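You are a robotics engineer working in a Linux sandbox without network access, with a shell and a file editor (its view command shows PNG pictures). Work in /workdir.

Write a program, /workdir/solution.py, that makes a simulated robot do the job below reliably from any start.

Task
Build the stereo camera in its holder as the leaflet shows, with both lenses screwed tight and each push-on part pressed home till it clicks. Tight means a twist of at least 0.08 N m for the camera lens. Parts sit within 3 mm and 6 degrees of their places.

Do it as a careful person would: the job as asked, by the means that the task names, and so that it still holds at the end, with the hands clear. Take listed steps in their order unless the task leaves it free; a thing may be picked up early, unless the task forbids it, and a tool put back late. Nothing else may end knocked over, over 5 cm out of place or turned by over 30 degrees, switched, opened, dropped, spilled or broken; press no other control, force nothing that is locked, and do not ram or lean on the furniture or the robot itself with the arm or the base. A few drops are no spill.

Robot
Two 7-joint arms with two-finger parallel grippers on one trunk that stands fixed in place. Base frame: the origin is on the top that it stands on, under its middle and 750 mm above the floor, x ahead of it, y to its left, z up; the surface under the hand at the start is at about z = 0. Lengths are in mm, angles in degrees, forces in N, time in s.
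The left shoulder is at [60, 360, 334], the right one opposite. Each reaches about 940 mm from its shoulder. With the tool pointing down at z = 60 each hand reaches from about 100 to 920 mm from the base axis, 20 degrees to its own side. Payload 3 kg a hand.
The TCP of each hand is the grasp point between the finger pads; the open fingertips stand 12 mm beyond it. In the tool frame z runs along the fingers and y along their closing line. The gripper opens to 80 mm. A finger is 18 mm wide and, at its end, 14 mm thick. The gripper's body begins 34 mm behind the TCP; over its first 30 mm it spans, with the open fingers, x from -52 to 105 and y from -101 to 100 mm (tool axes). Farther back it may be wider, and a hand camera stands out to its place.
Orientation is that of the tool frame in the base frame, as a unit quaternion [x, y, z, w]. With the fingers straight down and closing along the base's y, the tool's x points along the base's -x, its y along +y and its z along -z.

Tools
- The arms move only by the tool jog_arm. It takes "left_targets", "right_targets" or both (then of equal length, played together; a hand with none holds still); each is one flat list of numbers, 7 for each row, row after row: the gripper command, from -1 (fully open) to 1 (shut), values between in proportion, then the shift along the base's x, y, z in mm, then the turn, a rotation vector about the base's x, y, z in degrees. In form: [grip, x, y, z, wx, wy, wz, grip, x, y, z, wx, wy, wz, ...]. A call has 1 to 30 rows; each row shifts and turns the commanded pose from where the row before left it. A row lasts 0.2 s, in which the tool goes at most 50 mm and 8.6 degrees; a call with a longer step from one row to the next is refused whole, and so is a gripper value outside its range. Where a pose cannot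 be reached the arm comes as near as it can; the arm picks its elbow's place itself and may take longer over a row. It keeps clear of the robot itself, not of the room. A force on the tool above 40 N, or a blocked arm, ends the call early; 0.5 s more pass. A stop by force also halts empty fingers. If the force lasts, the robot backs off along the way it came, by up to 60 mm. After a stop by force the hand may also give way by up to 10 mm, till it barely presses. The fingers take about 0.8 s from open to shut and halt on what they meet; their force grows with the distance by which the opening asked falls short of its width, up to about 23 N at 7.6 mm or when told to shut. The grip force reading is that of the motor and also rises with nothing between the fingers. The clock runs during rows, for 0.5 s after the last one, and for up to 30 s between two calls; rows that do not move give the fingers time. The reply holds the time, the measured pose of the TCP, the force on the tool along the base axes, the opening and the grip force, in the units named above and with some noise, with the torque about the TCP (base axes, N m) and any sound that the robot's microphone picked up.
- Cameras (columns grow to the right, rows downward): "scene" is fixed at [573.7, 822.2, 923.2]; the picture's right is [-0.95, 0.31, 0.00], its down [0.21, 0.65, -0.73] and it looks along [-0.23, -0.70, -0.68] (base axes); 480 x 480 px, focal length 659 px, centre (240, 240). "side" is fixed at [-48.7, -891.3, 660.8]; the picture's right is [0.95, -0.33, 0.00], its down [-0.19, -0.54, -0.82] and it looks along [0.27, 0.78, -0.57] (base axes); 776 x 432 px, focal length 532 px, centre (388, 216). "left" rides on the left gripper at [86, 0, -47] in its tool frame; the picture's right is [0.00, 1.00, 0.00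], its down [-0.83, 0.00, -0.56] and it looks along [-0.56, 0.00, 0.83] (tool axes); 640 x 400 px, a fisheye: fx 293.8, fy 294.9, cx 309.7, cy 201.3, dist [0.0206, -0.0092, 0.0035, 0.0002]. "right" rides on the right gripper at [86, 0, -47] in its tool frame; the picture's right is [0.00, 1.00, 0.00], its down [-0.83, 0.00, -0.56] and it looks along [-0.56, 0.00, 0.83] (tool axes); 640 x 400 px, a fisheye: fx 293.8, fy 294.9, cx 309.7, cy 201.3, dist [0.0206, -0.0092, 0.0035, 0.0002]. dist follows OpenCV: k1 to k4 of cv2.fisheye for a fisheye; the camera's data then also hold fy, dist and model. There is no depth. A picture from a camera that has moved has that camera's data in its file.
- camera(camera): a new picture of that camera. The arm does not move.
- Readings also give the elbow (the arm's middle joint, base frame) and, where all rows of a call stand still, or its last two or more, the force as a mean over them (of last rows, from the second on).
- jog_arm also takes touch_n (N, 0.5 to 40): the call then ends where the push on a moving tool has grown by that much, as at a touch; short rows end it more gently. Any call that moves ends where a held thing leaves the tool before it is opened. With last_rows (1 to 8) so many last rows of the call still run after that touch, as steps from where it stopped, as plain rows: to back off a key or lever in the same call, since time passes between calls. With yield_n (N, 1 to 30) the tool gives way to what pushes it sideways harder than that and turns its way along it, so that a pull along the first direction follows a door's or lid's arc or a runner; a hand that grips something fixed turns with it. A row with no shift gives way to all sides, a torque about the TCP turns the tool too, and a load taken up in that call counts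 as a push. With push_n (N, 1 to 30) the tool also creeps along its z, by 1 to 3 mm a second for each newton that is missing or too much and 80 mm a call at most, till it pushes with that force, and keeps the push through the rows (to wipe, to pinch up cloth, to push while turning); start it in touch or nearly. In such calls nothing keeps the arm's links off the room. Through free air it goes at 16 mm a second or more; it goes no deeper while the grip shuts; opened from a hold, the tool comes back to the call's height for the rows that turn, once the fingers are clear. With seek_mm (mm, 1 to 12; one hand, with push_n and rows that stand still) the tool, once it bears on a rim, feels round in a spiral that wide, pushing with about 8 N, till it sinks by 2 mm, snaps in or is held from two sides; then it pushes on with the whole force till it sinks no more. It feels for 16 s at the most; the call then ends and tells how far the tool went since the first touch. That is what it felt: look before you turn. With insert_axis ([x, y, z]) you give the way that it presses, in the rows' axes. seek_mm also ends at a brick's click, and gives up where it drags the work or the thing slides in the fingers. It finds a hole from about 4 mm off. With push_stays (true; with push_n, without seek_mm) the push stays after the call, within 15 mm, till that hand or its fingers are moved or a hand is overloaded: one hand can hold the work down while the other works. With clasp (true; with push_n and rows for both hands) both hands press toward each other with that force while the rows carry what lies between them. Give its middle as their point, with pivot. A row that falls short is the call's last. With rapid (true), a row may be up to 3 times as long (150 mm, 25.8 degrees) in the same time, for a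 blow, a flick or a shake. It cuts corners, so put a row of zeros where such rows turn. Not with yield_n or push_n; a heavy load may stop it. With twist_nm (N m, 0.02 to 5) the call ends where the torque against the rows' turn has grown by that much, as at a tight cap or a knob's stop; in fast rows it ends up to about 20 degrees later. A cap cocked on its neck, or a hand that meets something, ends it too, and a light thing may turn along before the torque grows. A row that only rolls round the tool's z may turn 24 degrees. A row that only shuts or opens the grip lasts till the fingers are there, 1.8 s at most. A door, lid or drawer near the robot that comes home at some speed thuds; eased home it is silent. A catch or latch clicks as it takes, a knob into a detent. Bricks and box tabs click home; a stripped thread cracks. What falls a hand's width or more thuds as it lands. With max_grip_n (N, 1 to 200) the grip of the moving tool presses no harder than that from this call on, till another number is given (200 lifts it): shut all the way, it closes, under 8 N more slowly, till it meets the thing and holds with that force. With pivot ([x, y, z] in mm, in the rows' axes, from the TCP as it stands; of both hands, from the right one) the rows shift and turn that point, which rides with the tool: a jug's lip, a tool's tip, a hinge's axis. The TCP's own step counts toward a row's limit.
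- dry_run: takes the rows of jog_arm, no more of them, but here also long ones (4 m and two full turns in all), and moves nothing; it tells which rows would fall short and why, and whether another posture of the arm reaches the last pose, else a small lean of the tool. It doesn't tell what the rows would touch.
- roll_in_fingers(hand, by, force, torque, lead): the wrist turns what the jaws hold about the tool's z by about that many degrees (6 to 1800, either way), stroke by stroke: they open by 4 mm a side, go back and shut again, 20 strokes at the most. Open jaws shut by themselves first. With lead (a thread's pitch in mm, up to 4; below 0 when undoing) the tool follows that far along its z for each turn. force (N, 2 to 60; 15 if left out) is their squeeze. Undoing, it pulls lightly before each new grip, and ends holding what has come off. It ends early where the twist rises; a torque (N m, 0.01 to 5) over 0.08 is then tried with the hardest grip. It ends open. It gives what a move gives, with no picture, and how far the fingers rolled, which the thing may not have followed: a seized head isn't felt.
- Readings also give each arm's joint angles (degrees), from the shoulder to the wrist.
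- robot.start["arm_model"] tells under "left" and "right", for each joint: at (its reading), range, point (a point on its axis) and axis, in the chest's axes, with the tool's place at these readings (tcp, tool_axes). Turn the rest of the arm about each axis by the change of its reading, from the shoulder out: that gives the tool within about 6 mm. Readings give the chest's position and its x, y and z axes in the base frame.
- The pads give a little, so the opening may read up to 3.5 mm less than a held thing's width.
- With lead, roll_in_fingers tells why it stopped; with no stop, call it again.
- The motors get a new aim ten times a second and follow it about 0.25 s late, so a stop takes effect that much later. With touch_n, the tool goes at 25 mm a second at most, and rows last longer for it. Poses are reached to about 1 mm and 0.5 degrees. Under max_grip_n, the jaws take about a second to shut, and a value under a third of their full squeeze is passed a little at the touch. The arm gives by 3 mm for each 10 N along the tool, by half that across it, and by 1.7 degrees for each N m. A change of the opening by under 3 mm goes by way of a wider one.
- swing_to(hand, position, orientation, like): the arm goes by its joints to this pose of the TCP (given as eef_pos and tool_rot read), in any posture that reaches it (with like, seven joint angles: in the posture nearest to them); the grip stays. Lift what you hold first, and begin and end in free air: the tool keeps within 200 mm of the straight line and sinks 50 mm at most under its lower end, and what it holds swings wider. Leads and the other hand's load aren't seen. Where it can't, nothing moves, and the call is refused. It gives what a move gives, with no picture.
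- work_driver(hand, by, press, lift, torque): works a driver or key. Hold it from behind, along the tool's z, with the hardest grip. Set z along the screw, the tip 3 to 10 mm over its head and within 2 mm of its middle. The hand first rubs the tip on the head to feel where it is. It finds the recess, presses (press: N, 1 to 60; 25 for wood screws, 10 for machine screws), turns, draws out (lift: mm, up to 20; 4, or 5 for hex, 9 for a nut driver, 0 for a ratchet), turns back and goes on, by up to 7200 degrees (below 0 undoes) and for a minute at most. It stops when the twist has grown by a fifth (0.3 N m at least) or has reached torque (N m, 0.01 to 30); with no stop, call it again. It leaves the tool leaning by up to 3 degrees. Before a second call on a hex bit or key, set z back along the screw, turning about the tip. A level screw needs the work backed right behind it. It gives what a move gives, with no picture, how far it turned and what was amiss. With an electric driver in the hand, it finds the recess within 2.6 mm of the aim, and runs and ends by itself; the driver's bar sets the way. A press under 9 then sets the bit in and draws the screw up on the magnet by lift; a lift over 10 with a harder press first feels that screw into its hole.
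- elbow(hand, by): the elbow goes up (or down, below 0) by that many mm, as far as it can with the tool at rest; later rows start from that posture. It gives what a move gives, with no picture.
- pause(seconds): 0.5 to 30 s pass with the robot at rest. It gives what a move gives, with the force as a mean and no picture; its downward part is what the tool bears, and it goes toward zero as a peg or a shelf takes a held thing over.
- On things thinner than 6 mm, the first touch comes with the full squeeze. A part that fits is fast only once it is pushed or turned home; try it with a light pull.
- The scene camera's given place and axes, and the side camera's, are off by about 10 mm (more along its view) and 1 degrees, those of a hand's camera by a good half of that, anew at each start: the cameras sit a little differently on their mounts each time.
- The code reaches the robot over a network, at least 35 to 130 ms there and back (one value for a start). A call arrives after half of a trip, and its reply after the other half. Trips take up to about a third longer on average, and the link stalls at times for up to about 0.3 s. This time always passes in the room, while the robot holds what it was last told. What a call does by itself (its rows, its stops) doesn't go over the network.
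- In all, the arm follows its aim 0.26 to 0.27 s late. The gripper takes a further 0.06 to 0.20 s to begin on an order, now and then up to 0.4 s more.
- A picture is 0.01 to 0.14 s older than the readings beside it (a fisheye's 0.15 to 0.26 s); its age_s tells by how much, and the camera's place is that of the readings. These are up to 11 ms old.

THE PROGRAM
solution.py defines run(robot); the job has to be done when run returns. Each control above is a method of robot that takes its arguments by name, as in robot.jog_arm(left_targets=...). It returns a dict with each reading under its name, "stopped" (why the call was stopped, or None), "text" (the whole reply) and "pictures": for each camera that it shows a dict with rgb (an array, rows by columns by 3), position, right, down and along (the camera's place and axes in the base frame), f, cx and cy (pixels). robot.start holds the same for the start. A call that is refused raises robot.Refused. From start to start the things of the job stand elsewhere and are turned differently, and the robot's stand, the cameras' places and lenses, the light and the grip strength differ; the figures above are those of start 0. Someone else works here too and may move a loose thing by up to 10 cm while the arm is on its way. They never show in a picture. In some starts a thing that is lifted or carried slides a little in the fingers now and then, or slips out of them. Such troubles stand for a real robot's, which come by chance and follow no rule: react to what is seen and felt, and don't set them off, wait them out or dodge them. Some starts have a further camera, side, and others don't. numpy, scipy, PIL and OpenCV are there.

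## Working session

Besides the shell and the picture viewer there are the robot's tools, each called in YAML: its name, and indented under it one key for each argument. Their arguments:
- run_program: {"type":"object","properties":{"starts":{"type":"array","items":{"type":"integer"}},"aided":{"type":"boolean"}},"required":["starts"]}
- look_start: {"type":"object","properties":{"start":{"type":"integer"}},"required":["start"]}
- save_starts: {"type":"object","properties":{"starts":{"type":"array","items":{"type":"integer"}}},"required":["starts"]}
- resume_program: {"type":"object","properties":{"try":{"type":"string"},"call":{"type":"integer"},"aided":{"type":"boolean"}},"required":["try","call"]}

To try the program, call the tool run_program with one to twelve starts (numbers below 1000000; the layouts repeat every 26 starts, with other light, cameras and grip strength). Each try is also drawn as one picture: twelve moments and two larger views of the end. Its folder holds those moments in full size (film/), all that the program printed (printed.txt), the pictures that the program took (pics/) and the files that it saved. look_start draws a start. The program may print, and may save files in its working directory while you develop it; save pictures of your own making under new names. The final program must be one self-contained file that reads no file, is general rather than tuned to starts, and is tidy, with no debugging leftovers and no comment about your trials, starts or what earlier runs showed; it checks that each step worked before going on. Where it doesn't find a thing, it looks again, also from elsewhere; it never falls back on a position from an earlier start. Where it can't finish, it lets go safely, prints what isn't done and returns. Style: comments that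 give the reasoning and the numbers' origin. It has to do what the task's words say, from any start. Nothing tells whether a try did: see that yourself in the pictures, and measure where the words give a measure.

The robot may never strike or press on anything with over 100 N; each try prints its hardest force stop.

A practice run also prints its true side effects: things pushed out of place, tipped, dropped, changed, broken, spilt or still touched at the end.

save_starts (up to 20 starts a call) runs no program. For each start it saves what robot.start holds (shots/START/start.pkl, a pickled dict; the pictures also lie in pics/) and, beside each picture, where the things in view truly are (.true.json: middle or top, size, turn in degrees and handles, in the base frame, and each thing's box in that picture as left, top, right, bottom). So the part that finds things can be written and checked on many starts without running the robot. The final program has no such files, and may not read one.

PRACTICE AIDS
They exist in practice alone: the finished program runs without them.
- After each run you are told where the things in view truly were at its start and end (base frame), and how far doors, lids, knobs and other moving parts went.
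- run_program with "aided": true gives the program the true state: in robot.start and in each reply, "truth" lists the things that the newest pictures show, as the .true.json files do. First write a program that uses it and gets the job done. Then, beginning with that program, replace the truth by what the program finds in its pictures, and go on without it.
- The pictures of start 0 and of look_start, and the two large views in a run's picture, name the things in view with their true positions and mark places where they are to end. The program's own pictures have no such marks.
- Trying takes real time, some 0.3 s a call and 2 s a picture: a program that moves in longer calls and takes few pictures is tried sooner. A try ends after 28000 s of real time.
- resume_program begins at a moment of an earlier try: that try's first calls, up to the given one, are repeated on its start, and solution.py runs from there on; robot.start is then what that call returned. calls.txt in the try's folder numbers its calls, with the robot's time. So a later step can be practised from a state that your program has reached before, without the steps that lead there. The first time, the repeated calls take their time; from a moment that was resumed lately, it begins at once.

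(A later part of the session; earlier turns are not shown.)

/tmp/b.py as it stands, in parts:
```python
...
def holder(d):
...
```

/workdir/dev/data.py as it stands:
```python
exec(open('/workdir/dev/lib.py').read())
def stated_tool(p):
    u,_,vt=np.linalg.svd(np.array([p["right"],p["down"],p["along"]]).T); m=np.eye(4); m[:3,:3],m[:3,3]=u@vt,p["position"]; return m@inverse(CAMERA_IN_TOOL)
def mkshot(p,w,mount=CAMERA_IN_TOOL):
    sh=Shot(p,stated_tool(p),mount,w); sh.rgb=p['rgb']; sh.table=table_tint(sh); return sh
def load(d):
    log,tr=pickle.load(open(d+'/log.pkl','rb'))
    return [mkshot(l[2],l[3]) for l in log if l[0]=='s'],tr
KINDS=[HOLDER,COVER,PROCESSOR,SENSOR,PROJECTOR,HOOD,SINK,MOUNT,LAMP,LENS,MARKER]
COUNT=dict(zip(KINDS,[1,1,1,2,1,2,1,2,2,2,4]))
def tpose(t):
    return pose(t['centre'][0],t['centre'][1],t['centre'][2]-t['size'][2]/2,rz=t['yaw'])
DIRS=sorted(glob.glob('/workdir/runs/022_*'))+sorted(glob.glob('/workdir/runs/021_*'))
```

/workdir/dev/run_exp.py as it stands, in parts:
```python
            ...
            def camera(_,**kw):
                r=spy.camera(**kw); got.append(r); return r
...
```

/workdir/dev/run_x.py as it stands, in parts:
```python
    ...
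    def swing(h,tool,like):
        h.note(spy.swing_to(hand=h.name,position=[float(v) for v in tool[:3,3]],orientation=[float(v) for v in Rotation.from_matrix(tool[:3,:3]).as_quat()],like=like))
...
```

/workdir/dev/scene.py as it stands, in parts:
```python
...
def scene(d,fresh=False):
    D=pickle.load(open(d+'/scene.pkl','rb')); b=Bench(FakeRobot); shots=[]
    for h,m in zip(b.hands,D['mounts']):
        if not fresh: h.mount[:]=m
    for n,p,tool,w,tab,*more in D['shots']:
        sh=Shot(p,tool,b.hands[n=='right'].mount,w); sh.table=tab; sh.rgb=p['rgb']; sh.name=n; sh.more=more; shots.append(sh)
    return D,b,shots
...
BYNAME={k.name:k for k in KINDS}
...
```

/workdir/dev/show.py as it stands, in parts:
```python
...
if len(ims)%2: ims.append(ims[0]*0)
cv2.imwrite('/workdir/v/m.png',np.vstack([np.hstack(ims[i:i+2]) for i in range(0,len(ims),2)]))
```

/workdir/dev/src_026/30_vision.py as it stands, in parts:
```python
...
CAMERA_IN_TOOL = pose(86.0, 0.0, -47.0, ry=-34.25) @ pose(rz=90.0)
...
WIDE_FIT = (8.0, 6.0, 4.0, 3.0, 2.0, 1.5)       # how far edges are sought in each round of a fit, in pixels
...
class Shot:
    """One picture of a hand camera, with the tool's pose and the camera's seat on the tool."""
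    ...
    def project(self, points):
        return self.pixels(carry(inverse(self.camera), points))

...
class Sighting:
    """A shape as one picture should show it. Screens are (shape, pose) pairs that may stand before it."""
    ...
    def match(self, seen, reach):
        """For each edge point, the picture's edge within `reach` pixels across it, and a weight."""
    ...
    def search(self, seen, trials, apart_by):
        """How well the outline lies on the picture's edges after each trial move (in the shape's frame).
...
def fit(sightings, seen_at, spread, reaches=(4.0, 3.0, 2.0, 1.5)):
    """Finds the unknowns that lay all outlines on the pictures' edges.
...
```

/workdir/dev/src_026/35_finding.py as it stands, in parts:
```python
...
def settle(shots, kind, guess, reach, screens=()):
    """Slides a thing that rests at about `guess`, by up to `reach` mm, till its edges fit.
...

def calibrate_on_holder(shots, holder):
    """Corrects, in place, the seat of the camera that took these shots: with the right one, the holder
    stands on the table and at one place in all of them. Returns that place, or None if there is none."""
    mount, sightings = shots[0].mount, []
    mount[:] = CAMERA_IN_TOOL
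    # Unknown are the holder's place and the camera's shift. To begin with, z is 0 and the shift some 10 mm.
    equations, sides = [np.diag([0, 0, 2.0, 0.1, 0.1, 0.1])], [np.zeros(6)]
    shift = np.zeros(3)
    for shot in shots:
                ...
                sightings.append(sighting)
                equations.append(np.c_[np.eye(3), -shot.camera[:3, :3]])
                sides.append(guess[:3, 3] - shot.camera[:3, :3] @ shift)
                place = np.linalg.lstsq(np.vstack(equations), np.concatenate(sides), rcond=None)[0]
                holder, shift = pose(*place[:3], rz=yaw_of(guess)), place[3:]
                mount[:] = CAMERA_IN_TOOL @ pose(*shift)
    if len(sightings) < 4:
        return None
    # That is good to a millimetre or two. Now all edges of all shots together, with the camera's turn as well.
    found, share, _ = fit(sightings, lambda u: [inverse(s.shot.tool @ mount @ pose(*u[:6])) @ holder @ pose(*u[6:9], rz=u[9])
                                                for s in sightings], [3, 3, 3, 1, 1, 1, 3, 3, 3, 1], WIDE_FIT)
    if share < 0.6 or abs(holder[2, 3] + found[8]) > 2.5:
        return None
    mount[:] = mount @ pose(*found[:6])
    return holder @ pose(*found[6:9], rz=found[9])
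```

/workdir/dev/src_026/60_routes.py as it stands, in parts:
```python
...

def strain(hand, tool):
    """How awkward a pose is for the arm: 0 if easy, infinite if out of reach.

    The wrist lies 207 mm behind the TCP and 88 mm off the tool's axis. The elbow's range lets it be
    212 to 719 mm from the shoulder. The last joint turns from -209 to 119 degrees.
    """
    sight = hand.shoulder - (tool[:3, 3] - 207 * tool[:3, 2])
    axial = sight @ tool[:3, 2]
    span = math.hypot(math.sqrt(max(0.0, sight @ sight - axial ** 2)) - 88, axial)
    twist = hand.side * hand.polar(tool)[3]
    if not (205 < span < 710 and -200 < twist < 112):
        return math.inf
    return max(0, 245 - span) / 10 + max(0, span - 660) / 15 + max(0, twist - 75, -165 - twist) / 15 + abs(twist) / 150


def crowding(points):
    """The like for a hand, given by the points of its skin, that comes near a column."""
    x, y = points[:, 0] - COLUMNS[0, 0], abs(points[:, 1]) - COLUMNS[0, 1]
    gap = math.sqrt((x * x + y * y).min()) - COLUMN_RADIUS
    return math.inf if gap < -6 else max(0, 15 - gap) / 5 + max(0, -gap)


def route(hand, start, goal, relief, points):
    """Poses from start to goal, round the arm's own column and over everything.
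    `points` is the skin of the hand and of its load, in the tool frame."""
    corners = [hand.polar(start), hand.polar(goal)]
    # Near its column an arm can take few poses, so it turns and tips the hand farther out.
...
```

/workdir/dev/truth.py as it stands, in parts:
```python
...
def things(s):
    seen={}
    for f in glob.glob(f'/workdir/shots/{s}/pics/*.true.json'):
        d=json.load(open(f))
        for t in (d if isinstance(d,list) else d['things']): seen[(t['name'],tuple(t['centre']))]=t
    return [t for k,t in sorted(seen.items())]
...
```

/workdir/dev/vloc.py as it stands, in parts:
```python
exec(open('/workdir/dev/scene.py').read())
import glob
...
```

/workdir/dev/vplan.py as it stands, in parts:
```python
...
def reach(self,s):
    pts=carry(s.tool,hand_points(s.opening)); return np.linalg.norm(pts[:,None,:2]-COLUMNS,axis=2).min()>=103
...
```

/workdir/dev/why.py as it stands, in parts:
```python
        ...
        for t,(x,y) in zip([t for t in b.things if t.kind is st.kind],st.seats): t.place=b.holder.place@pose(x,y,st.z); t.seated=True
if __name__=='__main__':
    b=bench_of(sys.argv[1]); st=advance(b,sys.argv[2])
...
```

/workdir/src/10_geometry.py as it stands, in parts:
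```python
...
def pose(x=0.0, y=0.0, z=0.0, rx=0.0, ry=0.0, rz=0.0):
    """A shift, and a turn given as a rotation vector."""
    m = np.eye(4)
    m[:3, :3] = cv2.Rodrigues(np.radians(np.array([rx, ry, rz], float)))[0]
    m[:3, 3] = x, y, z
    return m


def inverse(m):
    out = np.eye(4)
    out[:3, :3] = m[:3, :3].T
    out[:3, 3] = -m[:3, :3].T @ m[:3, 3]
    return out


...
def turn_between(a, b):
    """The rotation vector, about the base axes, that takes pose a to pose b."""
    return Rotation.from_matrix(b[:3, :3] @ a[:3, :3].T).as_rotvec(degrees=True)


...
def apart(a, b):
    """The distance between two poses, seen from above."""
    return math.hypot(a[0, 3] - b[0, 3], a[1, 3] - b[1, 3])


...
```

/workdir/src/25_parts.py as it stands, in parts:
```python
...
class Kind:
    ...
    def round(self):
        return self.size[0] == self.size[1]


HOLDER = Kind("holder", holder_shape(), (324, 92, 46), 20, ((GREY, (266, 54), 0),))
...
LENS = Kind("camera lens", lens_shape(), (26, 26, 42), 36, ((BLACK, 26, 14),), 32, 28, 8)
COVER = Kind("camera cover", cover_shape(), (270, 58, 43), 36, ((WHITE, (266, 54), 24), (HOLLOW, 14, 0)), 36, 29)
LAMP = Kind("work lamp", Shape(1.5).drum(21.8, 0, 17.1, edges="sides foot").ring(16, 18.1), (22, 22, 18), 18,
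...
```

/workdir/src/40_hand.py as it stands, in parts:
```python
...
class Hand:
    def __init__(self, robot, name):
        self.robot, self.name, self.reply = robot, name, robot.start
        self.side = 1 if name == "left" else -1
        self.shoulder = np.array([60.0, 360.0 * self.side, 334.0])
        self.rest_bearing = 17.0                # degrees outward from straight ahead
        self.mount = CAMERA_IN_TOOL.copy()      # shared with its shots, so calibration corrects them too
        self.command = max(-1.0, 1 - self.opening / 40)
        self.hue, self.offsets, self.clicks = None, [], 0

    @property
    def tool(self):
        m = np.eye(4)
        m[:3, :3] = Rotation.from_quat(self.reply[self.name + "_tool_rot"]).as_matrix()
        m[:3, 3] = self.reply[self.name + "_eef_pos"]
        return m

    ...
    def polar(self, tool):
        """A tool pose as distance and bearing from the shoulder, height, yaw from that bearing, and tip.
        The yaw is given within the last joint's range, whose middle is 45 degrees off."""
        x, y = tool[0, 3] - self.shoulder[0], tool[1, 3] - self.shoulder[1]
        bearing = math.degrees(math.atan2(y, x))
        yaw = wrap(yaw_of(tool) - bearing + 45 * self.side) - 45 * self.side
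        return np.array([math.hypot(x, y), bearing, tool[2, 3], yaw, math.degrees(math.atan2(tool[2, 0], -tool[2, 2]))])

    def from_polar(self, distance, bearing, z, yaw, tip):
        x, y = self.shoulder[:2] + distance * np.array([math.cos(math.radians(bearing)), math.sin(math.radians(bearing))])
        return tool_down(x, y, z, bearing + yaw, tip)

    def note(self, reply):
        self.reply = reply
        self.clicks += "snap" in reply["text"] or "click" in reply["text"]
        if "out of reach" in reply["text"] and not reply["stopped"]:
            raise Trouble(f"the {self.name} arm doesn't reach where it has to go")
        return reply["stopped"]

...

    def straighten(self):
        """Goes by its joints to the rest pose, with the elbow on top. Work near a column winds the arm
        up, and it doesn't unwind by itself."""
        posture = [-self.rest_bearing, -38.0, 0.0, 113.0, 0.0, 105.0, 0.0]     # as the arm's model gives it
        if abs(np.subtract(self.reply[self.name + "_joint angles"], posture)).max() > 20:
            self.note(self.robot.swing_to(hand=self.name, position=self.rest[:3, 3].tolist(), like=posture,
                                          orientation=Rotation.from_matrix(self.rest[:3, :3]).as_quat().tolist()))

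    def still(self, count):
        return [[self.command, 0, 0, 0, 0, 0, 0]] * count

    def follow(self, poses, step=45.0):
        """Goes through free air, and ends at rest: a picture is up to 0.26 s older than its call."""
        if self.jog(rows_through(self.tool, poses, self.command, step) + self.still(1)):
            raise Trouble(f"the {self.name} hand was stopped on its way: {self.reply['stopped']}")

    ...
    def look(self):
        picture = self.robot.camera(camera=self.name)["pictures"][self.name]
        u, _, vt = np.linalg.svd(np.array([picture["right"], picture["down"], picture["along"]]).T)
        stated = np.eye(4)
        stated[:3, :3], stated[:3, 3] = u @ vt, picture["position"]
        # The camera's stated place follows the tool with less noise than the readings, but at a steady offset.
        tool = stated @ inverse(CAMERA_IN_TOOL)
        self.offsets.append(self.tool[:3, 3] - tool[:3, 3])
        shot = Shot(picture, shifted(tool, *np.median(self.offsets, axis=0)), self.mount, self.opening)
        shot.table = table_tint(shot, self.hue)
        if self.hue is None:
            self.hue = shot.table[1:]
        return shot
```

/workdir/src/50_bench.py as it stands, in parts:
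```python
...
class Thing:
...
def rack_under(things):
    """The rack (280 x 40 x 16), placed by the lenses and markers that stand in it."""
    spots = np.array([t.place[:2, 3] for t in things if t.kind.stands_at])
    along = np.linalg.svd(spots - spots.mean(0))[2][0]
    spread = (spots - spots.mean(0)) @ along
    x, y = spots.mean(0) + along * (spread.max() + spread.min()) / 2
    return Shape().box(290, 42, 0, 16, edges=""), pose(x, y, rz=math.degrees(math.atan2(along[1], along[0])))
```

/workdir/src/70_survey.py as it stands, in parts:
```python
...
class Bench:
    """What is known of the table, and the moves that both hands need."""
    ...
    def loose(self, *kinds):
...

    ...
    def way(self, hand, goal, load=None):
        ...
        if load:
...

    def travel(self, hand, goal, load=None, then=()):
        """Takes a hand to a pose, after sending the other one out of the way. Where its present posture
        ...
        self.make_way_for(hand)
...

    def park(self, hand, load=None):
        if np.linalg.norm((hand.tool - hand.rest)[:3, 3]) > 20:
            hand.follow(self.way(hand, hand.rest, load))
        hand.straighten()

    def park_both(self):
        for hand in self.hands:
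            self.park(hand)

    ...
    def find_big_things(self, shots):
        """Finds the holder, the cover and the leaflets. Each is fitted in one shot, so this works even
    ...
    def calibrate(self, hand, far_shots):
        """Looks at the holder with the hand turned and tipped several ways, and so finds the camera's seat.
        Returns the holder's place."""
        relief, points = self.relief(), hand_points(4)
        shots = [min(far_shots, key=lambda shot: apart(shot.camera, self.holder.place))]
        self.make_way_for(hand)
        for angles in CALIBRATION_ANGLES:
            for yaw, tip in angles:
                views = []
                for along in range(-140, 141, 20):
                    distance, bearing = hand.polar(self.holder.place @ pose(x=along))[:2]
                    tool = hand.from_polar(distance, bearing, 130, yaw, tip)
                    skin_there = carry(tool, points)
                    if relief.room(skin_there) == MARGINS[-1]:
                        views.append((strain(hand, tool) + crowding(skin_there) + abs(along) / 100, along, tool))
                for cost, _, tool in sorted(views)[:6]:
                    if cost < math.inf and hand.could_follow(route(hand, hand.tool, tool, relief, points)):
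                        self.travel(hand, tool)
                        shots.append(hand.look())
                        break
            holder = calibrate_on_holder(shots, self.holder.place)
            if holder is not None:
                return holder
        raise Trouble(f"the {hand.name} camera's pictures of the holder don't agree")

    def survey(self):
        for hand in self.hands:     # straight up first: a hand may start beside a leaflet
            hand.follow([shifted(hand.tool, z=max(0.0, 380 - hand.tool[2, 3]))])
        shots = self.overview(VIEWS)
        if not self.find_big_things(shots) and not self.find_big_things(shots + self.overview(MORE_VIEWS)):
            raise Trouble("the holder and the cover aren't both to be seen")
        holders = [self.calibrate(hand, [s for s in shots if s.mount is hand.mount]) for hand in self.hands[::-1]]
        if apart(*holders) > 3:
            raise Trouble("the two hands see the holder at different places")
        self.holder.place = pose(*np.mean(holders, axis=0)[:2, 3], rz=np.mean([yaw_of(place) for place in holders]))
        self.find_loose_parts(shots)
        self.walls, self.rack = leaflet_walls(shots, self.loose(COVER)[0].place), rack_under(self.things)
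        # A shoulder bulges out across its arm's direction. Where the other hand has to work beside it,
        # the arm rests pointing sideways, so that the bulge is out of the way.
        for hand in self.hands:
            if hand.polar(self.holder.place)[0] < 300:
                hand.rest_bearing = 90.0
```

```bash
cd /workdir && cat > /tmp/c.py <<'E'
exec(open('/workdir/dev/scene.py').read())
import glob
np.set_printoptions(suppress=True,precision=1,linewidth=200)
src=open('/workdir/src/35_finding.py').read(); src=src[src.index('def calibrate_on_holder'):].replace("abs(holder[2, 3] + found[8]) > 2.5","False").replace("    mount[:] = mount @ pose(*found[:6])","    global SH; SH=share; mount[:] = mount @ pose(*found[:6])")
exec(src); free=calibrate_on_holder
exec(src.replace("    # That is good","    holder[2,3]=0\n    # That is good").replace("3, 3, 3, 1], WIDE","3, 3, 0.001, 1], WIDE")); fixed=calibrate_on_holder
for d in sys.argv[1:]:
    D=pickle.load(open(d+'/scene.pkl','rb')); b=Bench(FakeRobot); shots=[]
    for n,p,tool,w,tab,*more in D['shots'][:16]:
        if w>10: break
        sh=Shot(p,tool,b.hands[n=='right'].mount,w); sh.table=tab; sh.name=n; shots.append(sh)
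    if not b.find_big_things(shots[:6]): continue
    H=b.holder.place
    for h in b.hands:
        mine=[min([s for s in shots[:6] if s.name==h.name],key=lambda s:apart(s.camera,H))]+[s for s in shots[6:] if s.name==h.name and s.tool[2,3]<200][:4]
        if len(mine)<4: continue
        o=[]
        for f in (free,fixed):
            P=f(mine,H)
            if P is None: o.append('None'); continue
            e=P[:3,3]-np.r_[np.round(P[:2,3]/10)*10,0]; m=inverse(CAMERA_IN_TOOL)@h.mount
            o.append('%s %.2f m %s %s'%(e,SH,m[:3,3],turn_between(np.eye(4),m)))
        print(d[-3:],h.name[0],' | '.join(o),flush=True)
E
python /tmp/c.py runs/029_start13[0-3] runs/028_start9[6-9] > /tmp/o1 & python /tmp/c.py runs/029_start13[5-7] runs/029_start14* runs/028_start10[01] > /tmp/o2; wait; cat /tmp/o1 /tmp/o2
```

```text
130 l [-0.6  0.2  0.1] 0.87 m [ 1.5 -0.3  3.7] [-0.4  0.5 -0.3] | [-0.6  0.2  0. ] 0.87 m [ 1.5 -0.3  3.8] [-0.4  0.5 -0.3]
130 r [-0.5  0.1 -0.1] 0.85 m [ 4.6  4.8 -3. ] [-0.  -0.2  0.1] | [-0.5  0.1 -0. ] 0.85 m [ 4.7  5.  -3.1] [-0.  -0.2  0.1]
131 l [-0.6 -0.1  0.1] 0.87 m [0.  0.1 4.7] [-0.4  0.1 -0.1] | [-0.6 -0.1  0. ] 0.87 m [0.  0.  4.8] [-0.4  0.1 -0.1]
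131 r [-0.6  0.  -0.4] 0.86 m [ 0.8 -2.7 -8.7] [-0.2 -0.   0.5] | [-0.6  0.1 -0. ] 0.86 m [ 0.7 -2.4 -9.1] [-0.2 -0.   0.5]
132 r [-0.1  0.3  3. ] 0.86 m [ -0.7   4.  -16.8] [-0.3  0.3 -0.1] | [-0.3  0.3  0. ] 0.81 m [ -1.1   1.2 -14.2] [-0.7  0.3  0.3]
133 l [-0.3  0.2  0.2] 0.88 m [0.5 1.9 1.3] [ 0.1 -0.6 -0.2] | [-0.3  0.3  0. ] 0.88 m [0.5 1.7 1.4] [ 0.1 -0.6 -0.2]
133 r [-0.3  0.2  0. ] 0.82 m [  3.9  -4.  -13.8] [-0.7  0.1 -0.3] | [-0.3  0.2  0. ] 0.82 m [  3.9  -4.  -13.8] [-0.7  0.1 -0.3]
t96 l [-0.2  0.  -0. ] 0.85 m [-2.8 -5.9 13.3] [-0.2  0.3 -0.6] | [-0.2  0.  -0. ] 0.85 m [-2.8 -5.9 13.2] [-0.2  0.3 -0.6]
t96 r [-0.1  0.1  0.4] 0.84 m [0.9 0.2 4. ] [-0.  -0.  -0.2] | [-0.1  0.1  0. ] 0.84 m [ 0.9 -0.1  4.4] [-0.1 -0.  -0.2]
t97 l [-0.8  0.2 -0. ] 0.84 m [ 2.9 -2.4  6.9] [-0.4 -0.  -0.2] | [-0.8  0.2 -0. ] 0.84 m [ 2.9 -2.4  6.9] [-0.4 -0.  -0.2]
t97 r [-0.4 -0.3 -0.3] 0.84 m [  1.9  -5.  -11.2] [-0.3 -0.2  0. ] | [-0.4 -0.3 -0. ] 0.84 m [  1.9  -4.7 -11.5] [-0.3 -0.2 -0.1]
t98 l [-0.5 -0.2 -0.1] 0.86 m [-0.6  2.5 -9.3] [-0.5  0.6 -0.3] | [-0.5 -0.2 -0. ] 0.86 m [-0.6  2.6 -9.4] [-0.5  0.6 -0.3]
t98 r [-0.4  0.2 -0.2] 0.87 m [-1.5 -1.2 -9.6] [-0.6 -0.1  0.2] | [-0.4  0.2 -0. ] 0.87 m [-1.6 -1.  -9.7] [-0.6 -0.1  0.1]
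t99 l [-0.6  0.4  0. ] 0.88 m [ 0.4 -1.5  4.4] [-0.3  0.5  0. ] | [-0.6  0.4  0. ] 0.88 m [ 0.4 -1.5  4.4] [-0.3  0.5  0. ]
t99 r [-0.7  0.2 -0. ] 0.85 m [-4.3 -1.  -6. ] [0.1 0.2 0.9] | [-0.7  0.2 -0. ] 0.85 m [-4.3 -1.  -6. ] [0.1 0.2 0.8]
135 l [-0.5  0.2 -0.3] 0.88 m [  5.8  -3.2 -11.1] [-0.2  0.1  0.3] | [-0.5  0.1 -0. ] 0.88 m [  5.8  -2.9 -11.4] [-0.2  0.1  0.4]
135 r [-0.1  0.3 -0.2] 0.87 m [-2.7  1.4 -6.8] [-0.2 -0.4 -0.4] | [-0.1  0.3 -0. ] 0.87 m [-2.7  1.6 -7. ] [-0.2 -0.4 -0.4]
136 l [-0.4 -0.1  0.3] 0.86 m [-2.7 -0.  -4.9] [ 0.4  0.4 -0.4] | [-0.4 -0.1  0. ] 0.86 m [-2.7 -0.3 -4.6] [ 0.3  0.5 -0.5]
136 r [-0.1  0.1  0. ] 0.80 m [ -1.3  -5.7 -10.8] [-0.3  0.3 -0.1] | [-0.1  0.1  0. ] 0.80 m [ -1.3  -5.8 -10.7] [-0.3  0.3 -0.1]
137 l [-0.1  0.3 -0.5] 0.83 m [ 4.3 -2.4  4.8] [-0.4 -0.1 -0.1] | [-0.1  0.2 -0. ] 0.82 m [ 4.4 -1.9  4.3] [-0.3 -0.1 -0. ]
137 r [-0.5  0.2  0.1] 0.80 m [3.3 1.3 0.9] [-0.2 -0.1  0.3] | [-0.5  0.2  0. ] 0.80 m [3.3 1.2 1. ] [-0.2 -0.1  0.3]
140 l [-0.5  0.3  0.1] 0.83 m [ 1.3 -3.5 -5.4] [-0.4  0.1  0.2] | [-0.5  0.3  0. ] 0.83 m [ 1.3 -3.6 -5.3] [-0.4  0.1  0.2]
140 r [-0.4  0.1 -0. ] 0.85 m [-0.8 -0.3 -9.9] [-0.1 -0.1  0.3] | [-0.4  0.1 -0. ] 0.85 m [-0.8 -0.3 -9.9] [-0.1 -0.1  0.3]
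141 l [-0.3  0.  -0.4] 0.85 m [ 2.1 -7.9 -5.2] [ 0.1 -0.2 -0.3] | [-0.3 -0.1 -0. ] 0.85 m [ 2.2 -7.7 -5.6] [ 0.1 -0.3 -0.2]
141 r [-0.2 -0.1  0.1] 0.86 m [0.2 6.1 6.7] [-0.2  0.2  0.5] | [-0.2 -0.1  0. ] 0.86 m [0.2 6.  6.8] [-0.2  0.2  0.5]
142 l [-0.   0.1 -0.2] 0.90 m [-1.4  2.9 -6.6] [-0.9 -0.4 -0.3] | [ 0.   0.1 -0. ] 0.90 m [-1.4  3.1 -6.7] [-0.9 -0.4 -0.3]
142 r [-0.2  0.  -0.1] 0.85 m [-5.5  2.3 -1.2] [ 0.   0.4 -0.2] | [-0.2  0.1 -0. ] 0.85 m [-5.5  2.3 -1.3] [ 0.   0.4 -0.2]
100 l [-0.3  0.4  0. ] 0.83 m [-1.5 -1.6 -1.4] [ 0.2  0.4 -0.6] | [-0.3  0.4  0. ] 0.83 m [-1.5 -1.6 -1.4] [ 0.2  0.4 -0.6]
100 r [-0.4  0.4 -0.1] 0.87 m [ 0.5 -0.  -7.9] [-0.6  0.  -0.1] | [-0.4  0.4 -0. ] 0.87 m [ 0.5  0.  -8. ] [-0.6  0.  -0.1]
101 l [-0.5 -0.  -0.2] 0.82 m [-1.4 -3.   0.6] [ 0.2 -0.3 -0.2] | [-0.5 -0.  -0. ] 0.82 m [-1.4 -2.8  0.5] [ 0.2 -0.3 -0.2]
101 r [-0.1  0.2  0.3] 0.85 m [ 3.3 -3.5 -7.6] [ 0.  -0.   1.1] | [-0.1  0.2  0. ] 0.85 m [ 3.3 -3.7 -7.3] [-0.  -0.   1.2]
```

```bash
cd /workdir && cat > /tmp/c.py <<'E'
exec(open('/workdir/dev/scene.py').read())
import glob
np.set_printoptions(suppress=True,precision=1,linewidth=200)
src=open('/workdir/src/35_finding.py').read(); src=src[src.index('def calibrate_on_holder'):].replace("abs(holder[2, 3] + found[8]) > 2.5","False")
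exec(src)
d='runs/029_start132'
D=pickle.load(open(d+'/scene.pkl','rb')); b=Bench(FakeRobot); shots=[]
for n,p,tool,w,tab,*more in D['shots'][:14]:
    sh=Shot(p,tool,b.hands[n=='right'].mount,w); sh.table=tab; sh.name=n; sh.rgb=p['rgb']; shots.append(sh)
    print(n,p['f'],p['fy'],p['cx'],p['cy'],p['dist'],tool[:3,3]) if len(shots) in (1,4,8) else 0
b.find_big_things(shots[:6]); H=b.holder.place; h=b.hands[1]
mine=[shots[5]]+shots[6:]
P=calibrate_on_holder(mine,H); print(P[:3,3])
ims=[]
for s in mine:
    u,share,e=fit([Sighting(s,HOLDER.shape)],lambda u:[inverse(s.camera)@P@pose(*u)],[3,3,3,1,1,1]); print(s.tool[:3,3],u,'%.2f'%share)
print('cover')
C=b.loose(COVER)[0].place
for s in shots[3:]:
    c,_=settle([s],COVER,C,12); u,share,e=fit([Sighting(s,COVER.shape)],lambda u:[inverse(s.camera)@c@pose(*u)],[3,3,3,1,1,1],WIDE_FIT); print((c@pose(*u))[:3,3],'%.2f'%share)
print([t for t in D['truth'] if t['name'] in ('camera cover',) or 'base' in t['name'] or 'holder' in t['name']])
E
python /tmp/c.py; grep -c . runs/029_start132/calls.txt; sed -n 1,12p runs/029_start132/spy.txt | cut -c1-150
```

```text
left 293.8 294.9 309.7 201.3 [ 0. -0.  0.  0.] [330.  470.9 309.6]
right 293.8 294.9 309.7 201.3 [ 0. -0.  0.  0.] [ 330.8 -469.7  309. ]
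right 293.8 294.9 309.7 201.3 [ 0. -0.  0.  0.] [ 243.6 -109.1  130.9]
[ 249.9 -109.8    3.3]
[330.2 -90.3 309.9] [ 0.2 -0.1 -0.2 -0.3  0.3  0. ] 0.84
[246.6 -71.  129.7] [ 0.1 -0.1  0.3  0.   0.1  0.1] 0.79
[ 243.6 -109.1  130.9] [-0.2 -0.1 -0.1 -0.   0.1 -0. ] 0.97
[242.4 -69.3 130.5] [-0.2  0.  -0.   0.1 -0.  -0. ] 0.90
[245.4 -28.8 130.6] [ 0.5 -0.   0.2  0.3  0.2  0.1] 0.82
[ 244.9 -110.2  129.4] [ 0.1 -0.   0.1  0.   0.2  0.1] 0.84
[ 245.1 -109.9  129.5] [-0.3  0.1  0.1  0.2 -0.1 -0. ] 0.85
[242.5 -90.3 131.2] [ 0.2  0.1 -0.1  0.3 -0.1  0. ] 0.89
[244.6 -91.3 130.5] [ 0.5  0.1 -0.1  0.5  0.1  0. ] 0.75
cover
[354.  -49.8   2.5] 0.86
[353.3 -52.2   4.2] 0.85
[356.7 -51.    2.1] 0.83
[353.3 -51.3   3.4] 0.83
[354.  -51.4   2.6] 0.95
[353.7 -50.9   3.1] 0.95
[353.7 -51.3   3.2] 0.89
[354.1 -50.9   2.6] 0.83
[354.  -51.2   2.7] 0.96
[353.6 -51.4   3.1] 0.93
[353.4 -51.7   3.4] 0.91
[{'name': 'camera cover', 'centre': [353.0, -52.0, 22.0], 'size': [270.0, 58.0, 43.0], 'yaw': -82.0, 'tilt': 0, 'foot_top_z': [0.0, 43.0]}]
44
1 jog l 4 g-1.00  t2 [558.9 -27.8 379.8] yaw-0 tip0 F [-0.4 -0.7  0.2] w 80.0 q [33 13  6 94 -1 73 39] 
2 jog r 4 g-1.00  t3 [ 410.7 -507.   380.4] yaw-0 tip0 F [ 1.1  0.5 -0.7] w 80.2 q [-24 -32   1 142   1  69 -23] 
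3 jog r 13 g-1.00  t6 [ 365.9 -454.5  600.5] yaw-17 tip0 F [0.7 0.5 0.7] w 80.2 q [-27 -37   6 113   3 104  -5] 
4 jog l 23 g0.90  t12 [330.  470.9 309.6] yaw0 tip34 F [-0.4  0.4  0.2] w 3.2 q [  4 -24 -18 143 -14  93  -8] 
5 camera left
6 jog l 11 g0.90  t15 [440.5 279.9 311.3] yaw-0 tip34 F [ 0.  -0.2  0.4] w 3.2 q [ 15  -4  -6 125   5  93   8] 
7 camera left
8 jog l 8 g0.90  t18 [329.5  90.  308.8] yaw-0 tip34 F [-0.2  0.6  0.1] w 3.2 q [ 27 -10   8 132  20  87  28] 
9 camera left
10 jog l 21 g0.90  t23 [366.6 453.2 600.2] yaw17 tip0 F [ 0.2 -0.3  0.2] w 3.2 q [  8 -38 -14 113  -9 105  12] 
11 swi l 1 g0.00 {'hand': 'left', 'position': [366.0175219081713, 453.55894551127574, 600.0], 'like': [-17.0, -38.0, 0.0, 113.0, 0.0, 105.0, 0.0], 'or
12 jog r 16 g0.90  t28 [ 330.8 -469.7  309. ] yaw-0 tip34 F [0.3 0.7 0.5] w 3.7 q [-24 -22   7 144  -7  91 -15] 
```

```bash
cd /workdir && cat > /tmp/c.py <<'E'
exec(open('/workdir/dev/scene.py').read())
np.set_printoptions(suppress=True,precision=2,linewidth=200)
for d in sys.argv[1:]:
    D=pickle.load(open(d+'/scene.pkl','rb')); last={}; at={}
    for l in open(d+'/spy.txt'):
        m=re.match(r'(\d+) (jog|swi|rol) (.) .* t\d+ \[(.*?)\] yaw(\S+) tip(\S+)',l)
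        if m: last[m[3]]=np.array(m[4].split(),float)
        m=re.match(r'(\d+) camera (.)',l)
        if m and m[2] in last: at[int(m[1])]=last[m[2]]
    for name in ('left','right'):
        A=[];B=[];R=[]
        for n,p,tool,w,tab,call,*_ in D['shots']:
            if n!=name or call not in at: continue
            st=np.eye(4); st[:3,:3]=np.array([p['right'],p['down'],p['along']]).T; st[:3,3]=p['position']; t=st@inverse(CAMERA_IN_TOOL)
            o=at[call]-t[:3,3]; A.append(np.c_[np.eye(3),t[:3,:3]]); B.append(o)
        A=np.vstack(A); B=np.concatenate(B); x=np.linalg.lstsq(np.vstack([A,.05*np.eye(6)]),np.r_[B,np.zeros(6)],rcond=None)[0]
        print(d[-3:],name[0],len(B)//3,'mean',B.reshape(-1,3).mean(0),'sd',B.reshape(-1,3).std(0),'base',x[:3],'tool',x[3:],'res',(B-A@x).reshape(-1,3).std(0))
E
python /tmp/c.py runs/029_start13[0-3] runs/028_start9[67]; cat runs/029_start132/pics/020_right.json 2>/dev/null | head -40 | tr -d ' \n'; ls runs/029_start132/pics | tr '\n' ' '; sed -n 19,21p runs/029_start132/calls.txt | cut -c1-200
```

```text
130 l 42 mean [-0.45 -0.3   0.34] sd [0.21 0.17 0.21] base [-0.26 -0.4   0.47] tool [0.25 0.02 0.2 ] res [0.15 0.14 0.18]
130 r 20 mean [-1.58  1.05 -0.06] sd [0.23 0.23 0.14] base [-1.46  1.21 -0.22] tool [ 0.34 -0.06 -0.06] res [0.11 0.2  0.11]
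131 l 29 mean [ 0.24 -0.11  0.21] sd [0.22 0.24 0.2 ] base [ 0.39 -0.03  0.3 ] tool [ 0.19 -0.13  0.19] res [0.21 0.13 0.18]
131 r 18 mean [-0.17 -1.43 -0.14] sd [0.26 0.15 0.14] base [ 0.04 -1.22  0.18] tool [ 0.28 -0.09  0.42] res [0.12 0.09 0.12]
132 l 4 mean [-0.25  0.32  0.29] sd [0.16 0.12 0.16] base [-0.75  0.41  0.94] tool [-0.76 -0.16  0.38] res [0.01 0.08 0.01]
132 r 12 mean [ 1.12 -0.4   2.45] sd [0.8  0.73 0.3 ] base [ 1.54 -0.01  0.11] tool [ 1.79 -0.07 -1.95] res [0.13 0.09 0.1 ]
133 l 31 mean [0.01 0.49 0.35] sd [0.21 0.24 0.16] base [0.25 0.46 0.6 ] tool [ 0.22 -0.12  0.34] res [0.14 0.18 0.15]
133 r 20 mean [ 1.56 -0.89 -0.11] sd [0.28 0.17 0.18] base [ 1.65 -0.74  0.02] tool [ 0.23 -0.11  0.21] res [0.16 0.18 0.14]
t96 l 43 mean [0.37 0.06 0.2 ] sd [0.17 0.2  0.13] base [0.47 0.05 0.51] tool [ 0.09 -0.06  0.33] res [0.16 0.18 0.13]
t96 r 47 mean [ 0.1  -1.81 -0.18] sd [0.24 0.19 0.19] base [ 0.2  -1.73  0.2 ] tool [ 0.18 -0.09  0.43] res [0.14 0.13 0.18]
t97 l 39 mean [-0.51  0.44  0.18] sd [0.17 0.17 0.2 ] base [-0.39  0.32  0.54] tool [ 0.22 -0.03  0.37] res [0.14 0.14 0.18]
t97 r 47 mean [ 0.99  1.44 -0.19] sd [0.21 0.2  0.18] base [1.06 1.52 0.06] tool [ 0.21 -0.04  0.26] res [0.16 0.14 0.18]
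{"position":[394.1,-279.9,395.1],"right":[0.0007,1.0,0.0014],"down":[1.0,-0.0007,0.0053],"along":[0.0053,0.0014,-1.0],"f":293.8,"cx":309.7,"cy":201.3,"fy":294.9,"dist":[0.0206,-0.0092,0.0035,0.0002],"model":"fisheye","age_s":0.156}000_left.json 000_left.png 000_right.json 000_right.png 000_scene.json 000_scene.png 000_side.json 000_side.png 007_left.json 007_left.png 009_left.json 009_left.png 012_left.json 012_left.png 017_right.json 017_right.png 020_right.json 020_right.png 022_right.json 022_right.png 026_right.json 026_right.png 030_right.json 030_right.png 033_right.json 033_right.png 037_right.json 037_right.png 041_right.json 041_right.png 045_right.json 045_right.png 048_right.json 048_right.png 053_right.json 053_right.png 054_left.json 054_left.png 056_right.json 056_right.png 19 48.2 s jog_arm
20 48.3 s camera
21 48.5 s dry_run
```

```bash
cd /workdir && cp -r src dev/src_028 && python - <<'E'
import re
def sub(f,a,b,n=1):
    s=open(f).read(); assert a in s,(f,a[:60]); open(f,'w').write(s.replace(a,b,n))
f='src/40_hand.py'
sub(f,"""        self.hue, self.offsets, self.clicks = None, [], 0
""","""        self.hue = None                         # the table's, to this camera
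        self.mishaps = []                       # tool poses at which something went wrong
        self.latched = False                    # whether the part in hand has snapped home, and not popped out since
        self.sprung = False                     # whether another part's catch was heard to let go
""")
sub(f,"""        self.clicks += "snap" in reply["text"] or "click" in reply["text"]
""","""        for sound in re.findall(r"snap|click|pop", " ".join(re.findall(r"heard:.*", reply["text"]))):
            self.sprung |= sound == "pop" and not self.latched
            self.latched = sound != "pop"
""")
s=open(f).read()
a=s.index("    def straighten(self):"); b=s.index("    def still(self")
s=s[:a]+'''    def swing(self, goal, posture):
        """Goes by its joints to a pose, unless it has that posture already; tells whether the robot found a way."""
        if abs(np.subtract(self.reply[self.name + "_joint angles"], posture)).max() > 20:
            try:
                self.note(self.robot.swing_to(hand=self.name, position=goal[:3, 3].tolist(), like=posture,
                                              orientation=Rotation.from_matrix(goal[:3, :3]).as_quat().tolist()))
            except self.robot.Refused:
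                return False
        return True

'''+s[b:]
a=s.index("        picture = self.robot.camera("); b=s.index("        shot.table = table_tint")
s=s[:a]+'''        picture = self.robot.camera(camera=self.name)["pictures"][self.name]
        # The camera's stated axes tell the tool's turn with less noise than the readings do.
        u, _, vt = np.linalg.svd(np.array([picture["right"], picture["down"], picture["along"]]).T)
        tool = self.tool
        tool[:3, :3] = u @ vt @ CAMERA_IN_TOOL[:3, :3].T
        shot = Shot(picture, tool, self.mount, self.opening)
'''+s[b:]
open(f,'w').write(s)

f='src/60_routes.py'
s=open(f).read()
a=s.index("def strain("); b=s.index("def crowding(")
s=s[:a]+'''def strain(hand, tool):
    """How awkward a pose is for the arm: 0 if easy, infinite if out of reach.

    From the arm's model: the wrist lies 207 mm behind the TCP and 88 mm off the tool's axis. Upper arm
    and forearm are 327 and 393 mm long, and the elbow's range lets them span 212 to 719 mm. The last
    joint turns from -209 to 119 degrees.
    """
    wrist = tool[:3, 3] - 207 * tool[:3, 2]
    sight = hand.shoulder - wrist
    axial = sight @ tool[:3, 2]
    radial = math.sqrt(max(0.0, sight @ sight - axial ** 2)) - 88
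    span, twist = math.hypot(radial, axial), hand.side * hand.polar(tool)[3]
    if not (205 < span < 710 and -200 < twist < 112):
        return math.inf
    cost = max(0, 245 - span) / 10 + max(0, span - 660) / 15 + max(0, twist - 75, -165 - twist) / 15 + abs(twist) / 150
    # A wrist bent backward rolls over, and the forearm's fork then stands out toward the leaflets.
    bend = math.degrees(math.atan2(radial, -axial) - math.acos((393 ** 2 + span ** 2 - 327 ** 2) / (2 * 393 * span))) - 12
    cost += max(0, -5 - bend) / 5
    if wrist[1] * hand.side < 0:        # across the middle the arm has to pass in front of the camera pole
        cost += max(0, 170 - hand.shoulder[0] + sight[0] * hand.shoulder[1] / sight[1]) / 8
    for mishap in hand.mishaps:
        cost += 4 * math.exp(-(apart(tool, mishap) / 30) ** 2 - (np.linalg.norm(turn_between(tool, mishap)) / 40) ** 2)
    return cost


'''+s[b:]
open(f,'w').write(s)

f='src/70_survey.py'
sub(f,'''        if np.linalg.norm((hand.tool - hand.rest)[:3, 3]) > 20:
            hand.follow(self.way(hand, hand.rest, load))
        hand.straighten()
''','''        """Takes a hand to its rest, with the elbow on top: work near a column winds the arm up, and it
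        doesn't unwind by itself. The postures are those of the arm's model."""
        if np.linalg.norm((hand.tool - hand.rest)[:3, 3]) > 20:
            hand.follow(self.way(hand, hand.rest, load))
        posture = [-hand.rest_bearing, -38.0, 0.0, 113.0, 0.0, 105.0, 0.0]
        if not hand.swing(hand.rest, posture):
            # With the upper arm upright, the first and third joints unwind against each other on the spot.
            upright = hand.from_polar(554, hand.side * 17, 525, 0, 0)
            hand.follow(self.way(hand, upright, load))
            hand.swing(upright, [-17.0, 0.0, 0.0, 90.0, 0.0, 90.0, 0.0])
            if not hand.swing(hand.rest, posture):
                hand.follow(self.way(hand, hand.rest, load))
''')
sub(f,'''    def park_both(self):''','''    def retreat(self, hand, load=None):
        """Parks a hand whose arm has been stopped or has fallen short, by one way or another."""
        for outward, up in ((0, 40), (60, 100), (-40, 100)):
            try:
                hand.follow([hand.from_polar(*hand.polar(hand.tool) + (0, 0, up, 0, 0)),
                             hand.from_polar(*hand.polar(hand.tool) + (outward, 0, up, 0, 0))], 25)
            except Trouble:
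                pass        # as far as it got may be far enough
            try:
                return self.park(hand, load)
            except Trouble as trouble:
                failure = trouble
        raise failure

    def park_both(self):''')
sub(f,'''                        self.travel(hand, tool)
                        shots.append(hand.look())
                        break
''','''                        try:
                            self.travel(hand, tool)
                            shots.append(hand.look())
                            break
                        except Trouble:
                            self.retreat(hand)
''')
s=open(f).read()
a=s.index("        # A shoulder bulges"); blk=s[a:]; s=s[:a]
s=s.replace("        holders = [self.calibrate(",blk.rstrip('\n')+"\n        holders = [self.calibrate(")
open(f,'w').write(s)
E
sed -n '/def survey/,$p' src/70_survey.py; grep -h "^[0-9]* swi" runs/028_start11[6]/spy.txt | grep -o "'hand': '[a-z]*'\|'like': [^]]*\|q \[.*\]" | paste - - - | sort | uniq -c | sort -rn | head -5
```

```text
    def survey(self):
        for hand in self.hands:     # straight up first: a hand may start beside a leaflet
            hand.follow([shifted(hand.tool, z=max(0.0, 380 - hand.tool[2, 3]))])
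        shots = self.overview(VIEWS)
        if not self.find_big_things(shots) and not self.find_big_things(shots + self.overview(MORE_VIEWS)):
            raise Trouble("the holder and the cover aren't both to be seen")
        # A shoulder bulges out across its arm's direction. Where the other hand has to work beside it,
        # the arm rests pointing sideways, so that the bulge is out of the way.
        for hand in self.hands:
            if hand.polar(self.holder.place)[0] < 300:
                hand.rest_bearing = 90.0
        holders = [self.calibrate(hand, [s for s in shots if s.mount is hand.mount]) for hand in self.hands[::-1]]
        if apart(*holders) > 3:
            raise Trouble("the two hands see the holder at different places")
        self.holder.place = pose(*np.mean(holders, axis=0)[:2, 3], rz=np.mean([yaw_of(place) for place in holders]))
        self.find_loose_parts(shots)
        self.walls, self.rack = leaflet_walls(shots, self.loose(COVER)[0].place), rack_under(self.things)
      2 'hand': 'right'	'like': [-17.0, -38.0, 0.0, 113.0, 0.0, 105.0, 0.0	q [-18 -37   1 113   0 104  -1]
      1 'hand': 'right'	'like': [-17.0, -38.0, 0.0, 113.0, 0.0, 105.0, 0.0	q [-18 -36   1 113   0 104   0]
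      1 'hand': 'left'	'like': [-90.0, -38.0, 0.0, 113.0, 0.0, 105.0, 0.0	q [-87 -37  -2 113  -1 104   1]
      1 'hand': 'left'	'like': [-90.0, -38.0, 0.0, 113.0, 0.0, 105.0, 0.0	q [-87 -37  -2 113  -1 103   2]
      1 'hand': 'left'	'like': [-90.0, -38.0, 0.0, 113.0, 0.0, 105.0, 0.0	q [-86 -37  -2 113  -2 104   2]
```

```bash
cd /workdir && cat > dev/drops.py <<'E'
exec(open('/workdir/dev/scene.py').read())
import glob,ast
def drop_cases():
    for d in sorted(glob.glob('/workdir/runs/029_start13[013567]')):
        D=pickle.load(open(d+'/scene.pkl','rb')); by={s[5]:s for s in D['shots']}; L=open(d+'/spy.txt').read().split('\n')
        for i,l in enumerate(L):
            if '# DROP' not in l or l.endswith('[]'): continue
            name=l.split('DROP ')[1].split(' tip')[0]; hand=np.array(re.search(r'hand \[(.*?)\]',l)[1].split(),float); c=ast.literal_eval(l[l.index('] [')+2:])
            t=min(c,key=lambda t:np.hypot(*(hand[:2]-t[0][:2]))); calls=[int(L[i-1].split()[0])]
            for m in L[i+1:]:
                if '# PLAN' in m or '# locate' in m or 'TROUBLE' in m or 'FAILED' in m or 'DROP' in m: break
                if re.match(r'\d+ camera',m): calls.append(int(m.split()[0]))
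            calls=[c for c in calls if by[c][3]<10]; shots=[]
            for c in calls:
                n,p,tool,w,tab,*more=by[c]; sh=Shot(p,tool,D['mounts'][n=='right'],w); sh.table=tab; sh.rgb=p['rgb']; sh.call=c; shots.append(sh)
            b=Bench(FakeRobot); b.holder=Thing(HOLDER,D['holder']); b.walls=D['walls']; b.things=[Thing(BYNAME[n],p) for n,p in D['things']]; b.rack=rack_under(b.things)
            before=by[calls[0]][6]; me=[k for k,x in enumerate(before) if x[0]==name and x[2] and apart(x[1],b.things[k].place)<8][-1:]
            b.things=[Thing(BYNAME[x[0]],x[1]) for k,x in enumerate(before) if k not in me]
            yield d[-3:],BYNAME[name],hand,np.array(t[0]),t[1],t[2],shots,b
if __name__=='__main__' and sys.argv[0].endswith('drops.py'):
    tiles=[]
    for run,k,hand,c,tilt,yaw,shots,b in drop_cases():
        s=shots[min(1,len(shots)-1)]
        if len(shots)<2: continue
        p=s.project(c); im=cv2.getRectSubPix(s.rgb[...,::-1].copy(),(110,110),(float(p[0]),float(p[1]))); im=cv2.resize(im,(180,180),interpolation=cv2.INTER_CUBIC)
        cv2.putText(im,'%s %d t%d'%(run,s.call,tilt),(2,12),0,.45,(255,255,255),1); tiles.append(im)
    tiles+=[tiles[0]*0]*(-len(tiles)%7); cv2.imwrite('/workdir/v/m.png',np.vstack([np.hstack(tiles[i:i+7]) for i in range(0,len(tiles),7)]))
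E
python dev/drops.py
```

```text
(no output)
```

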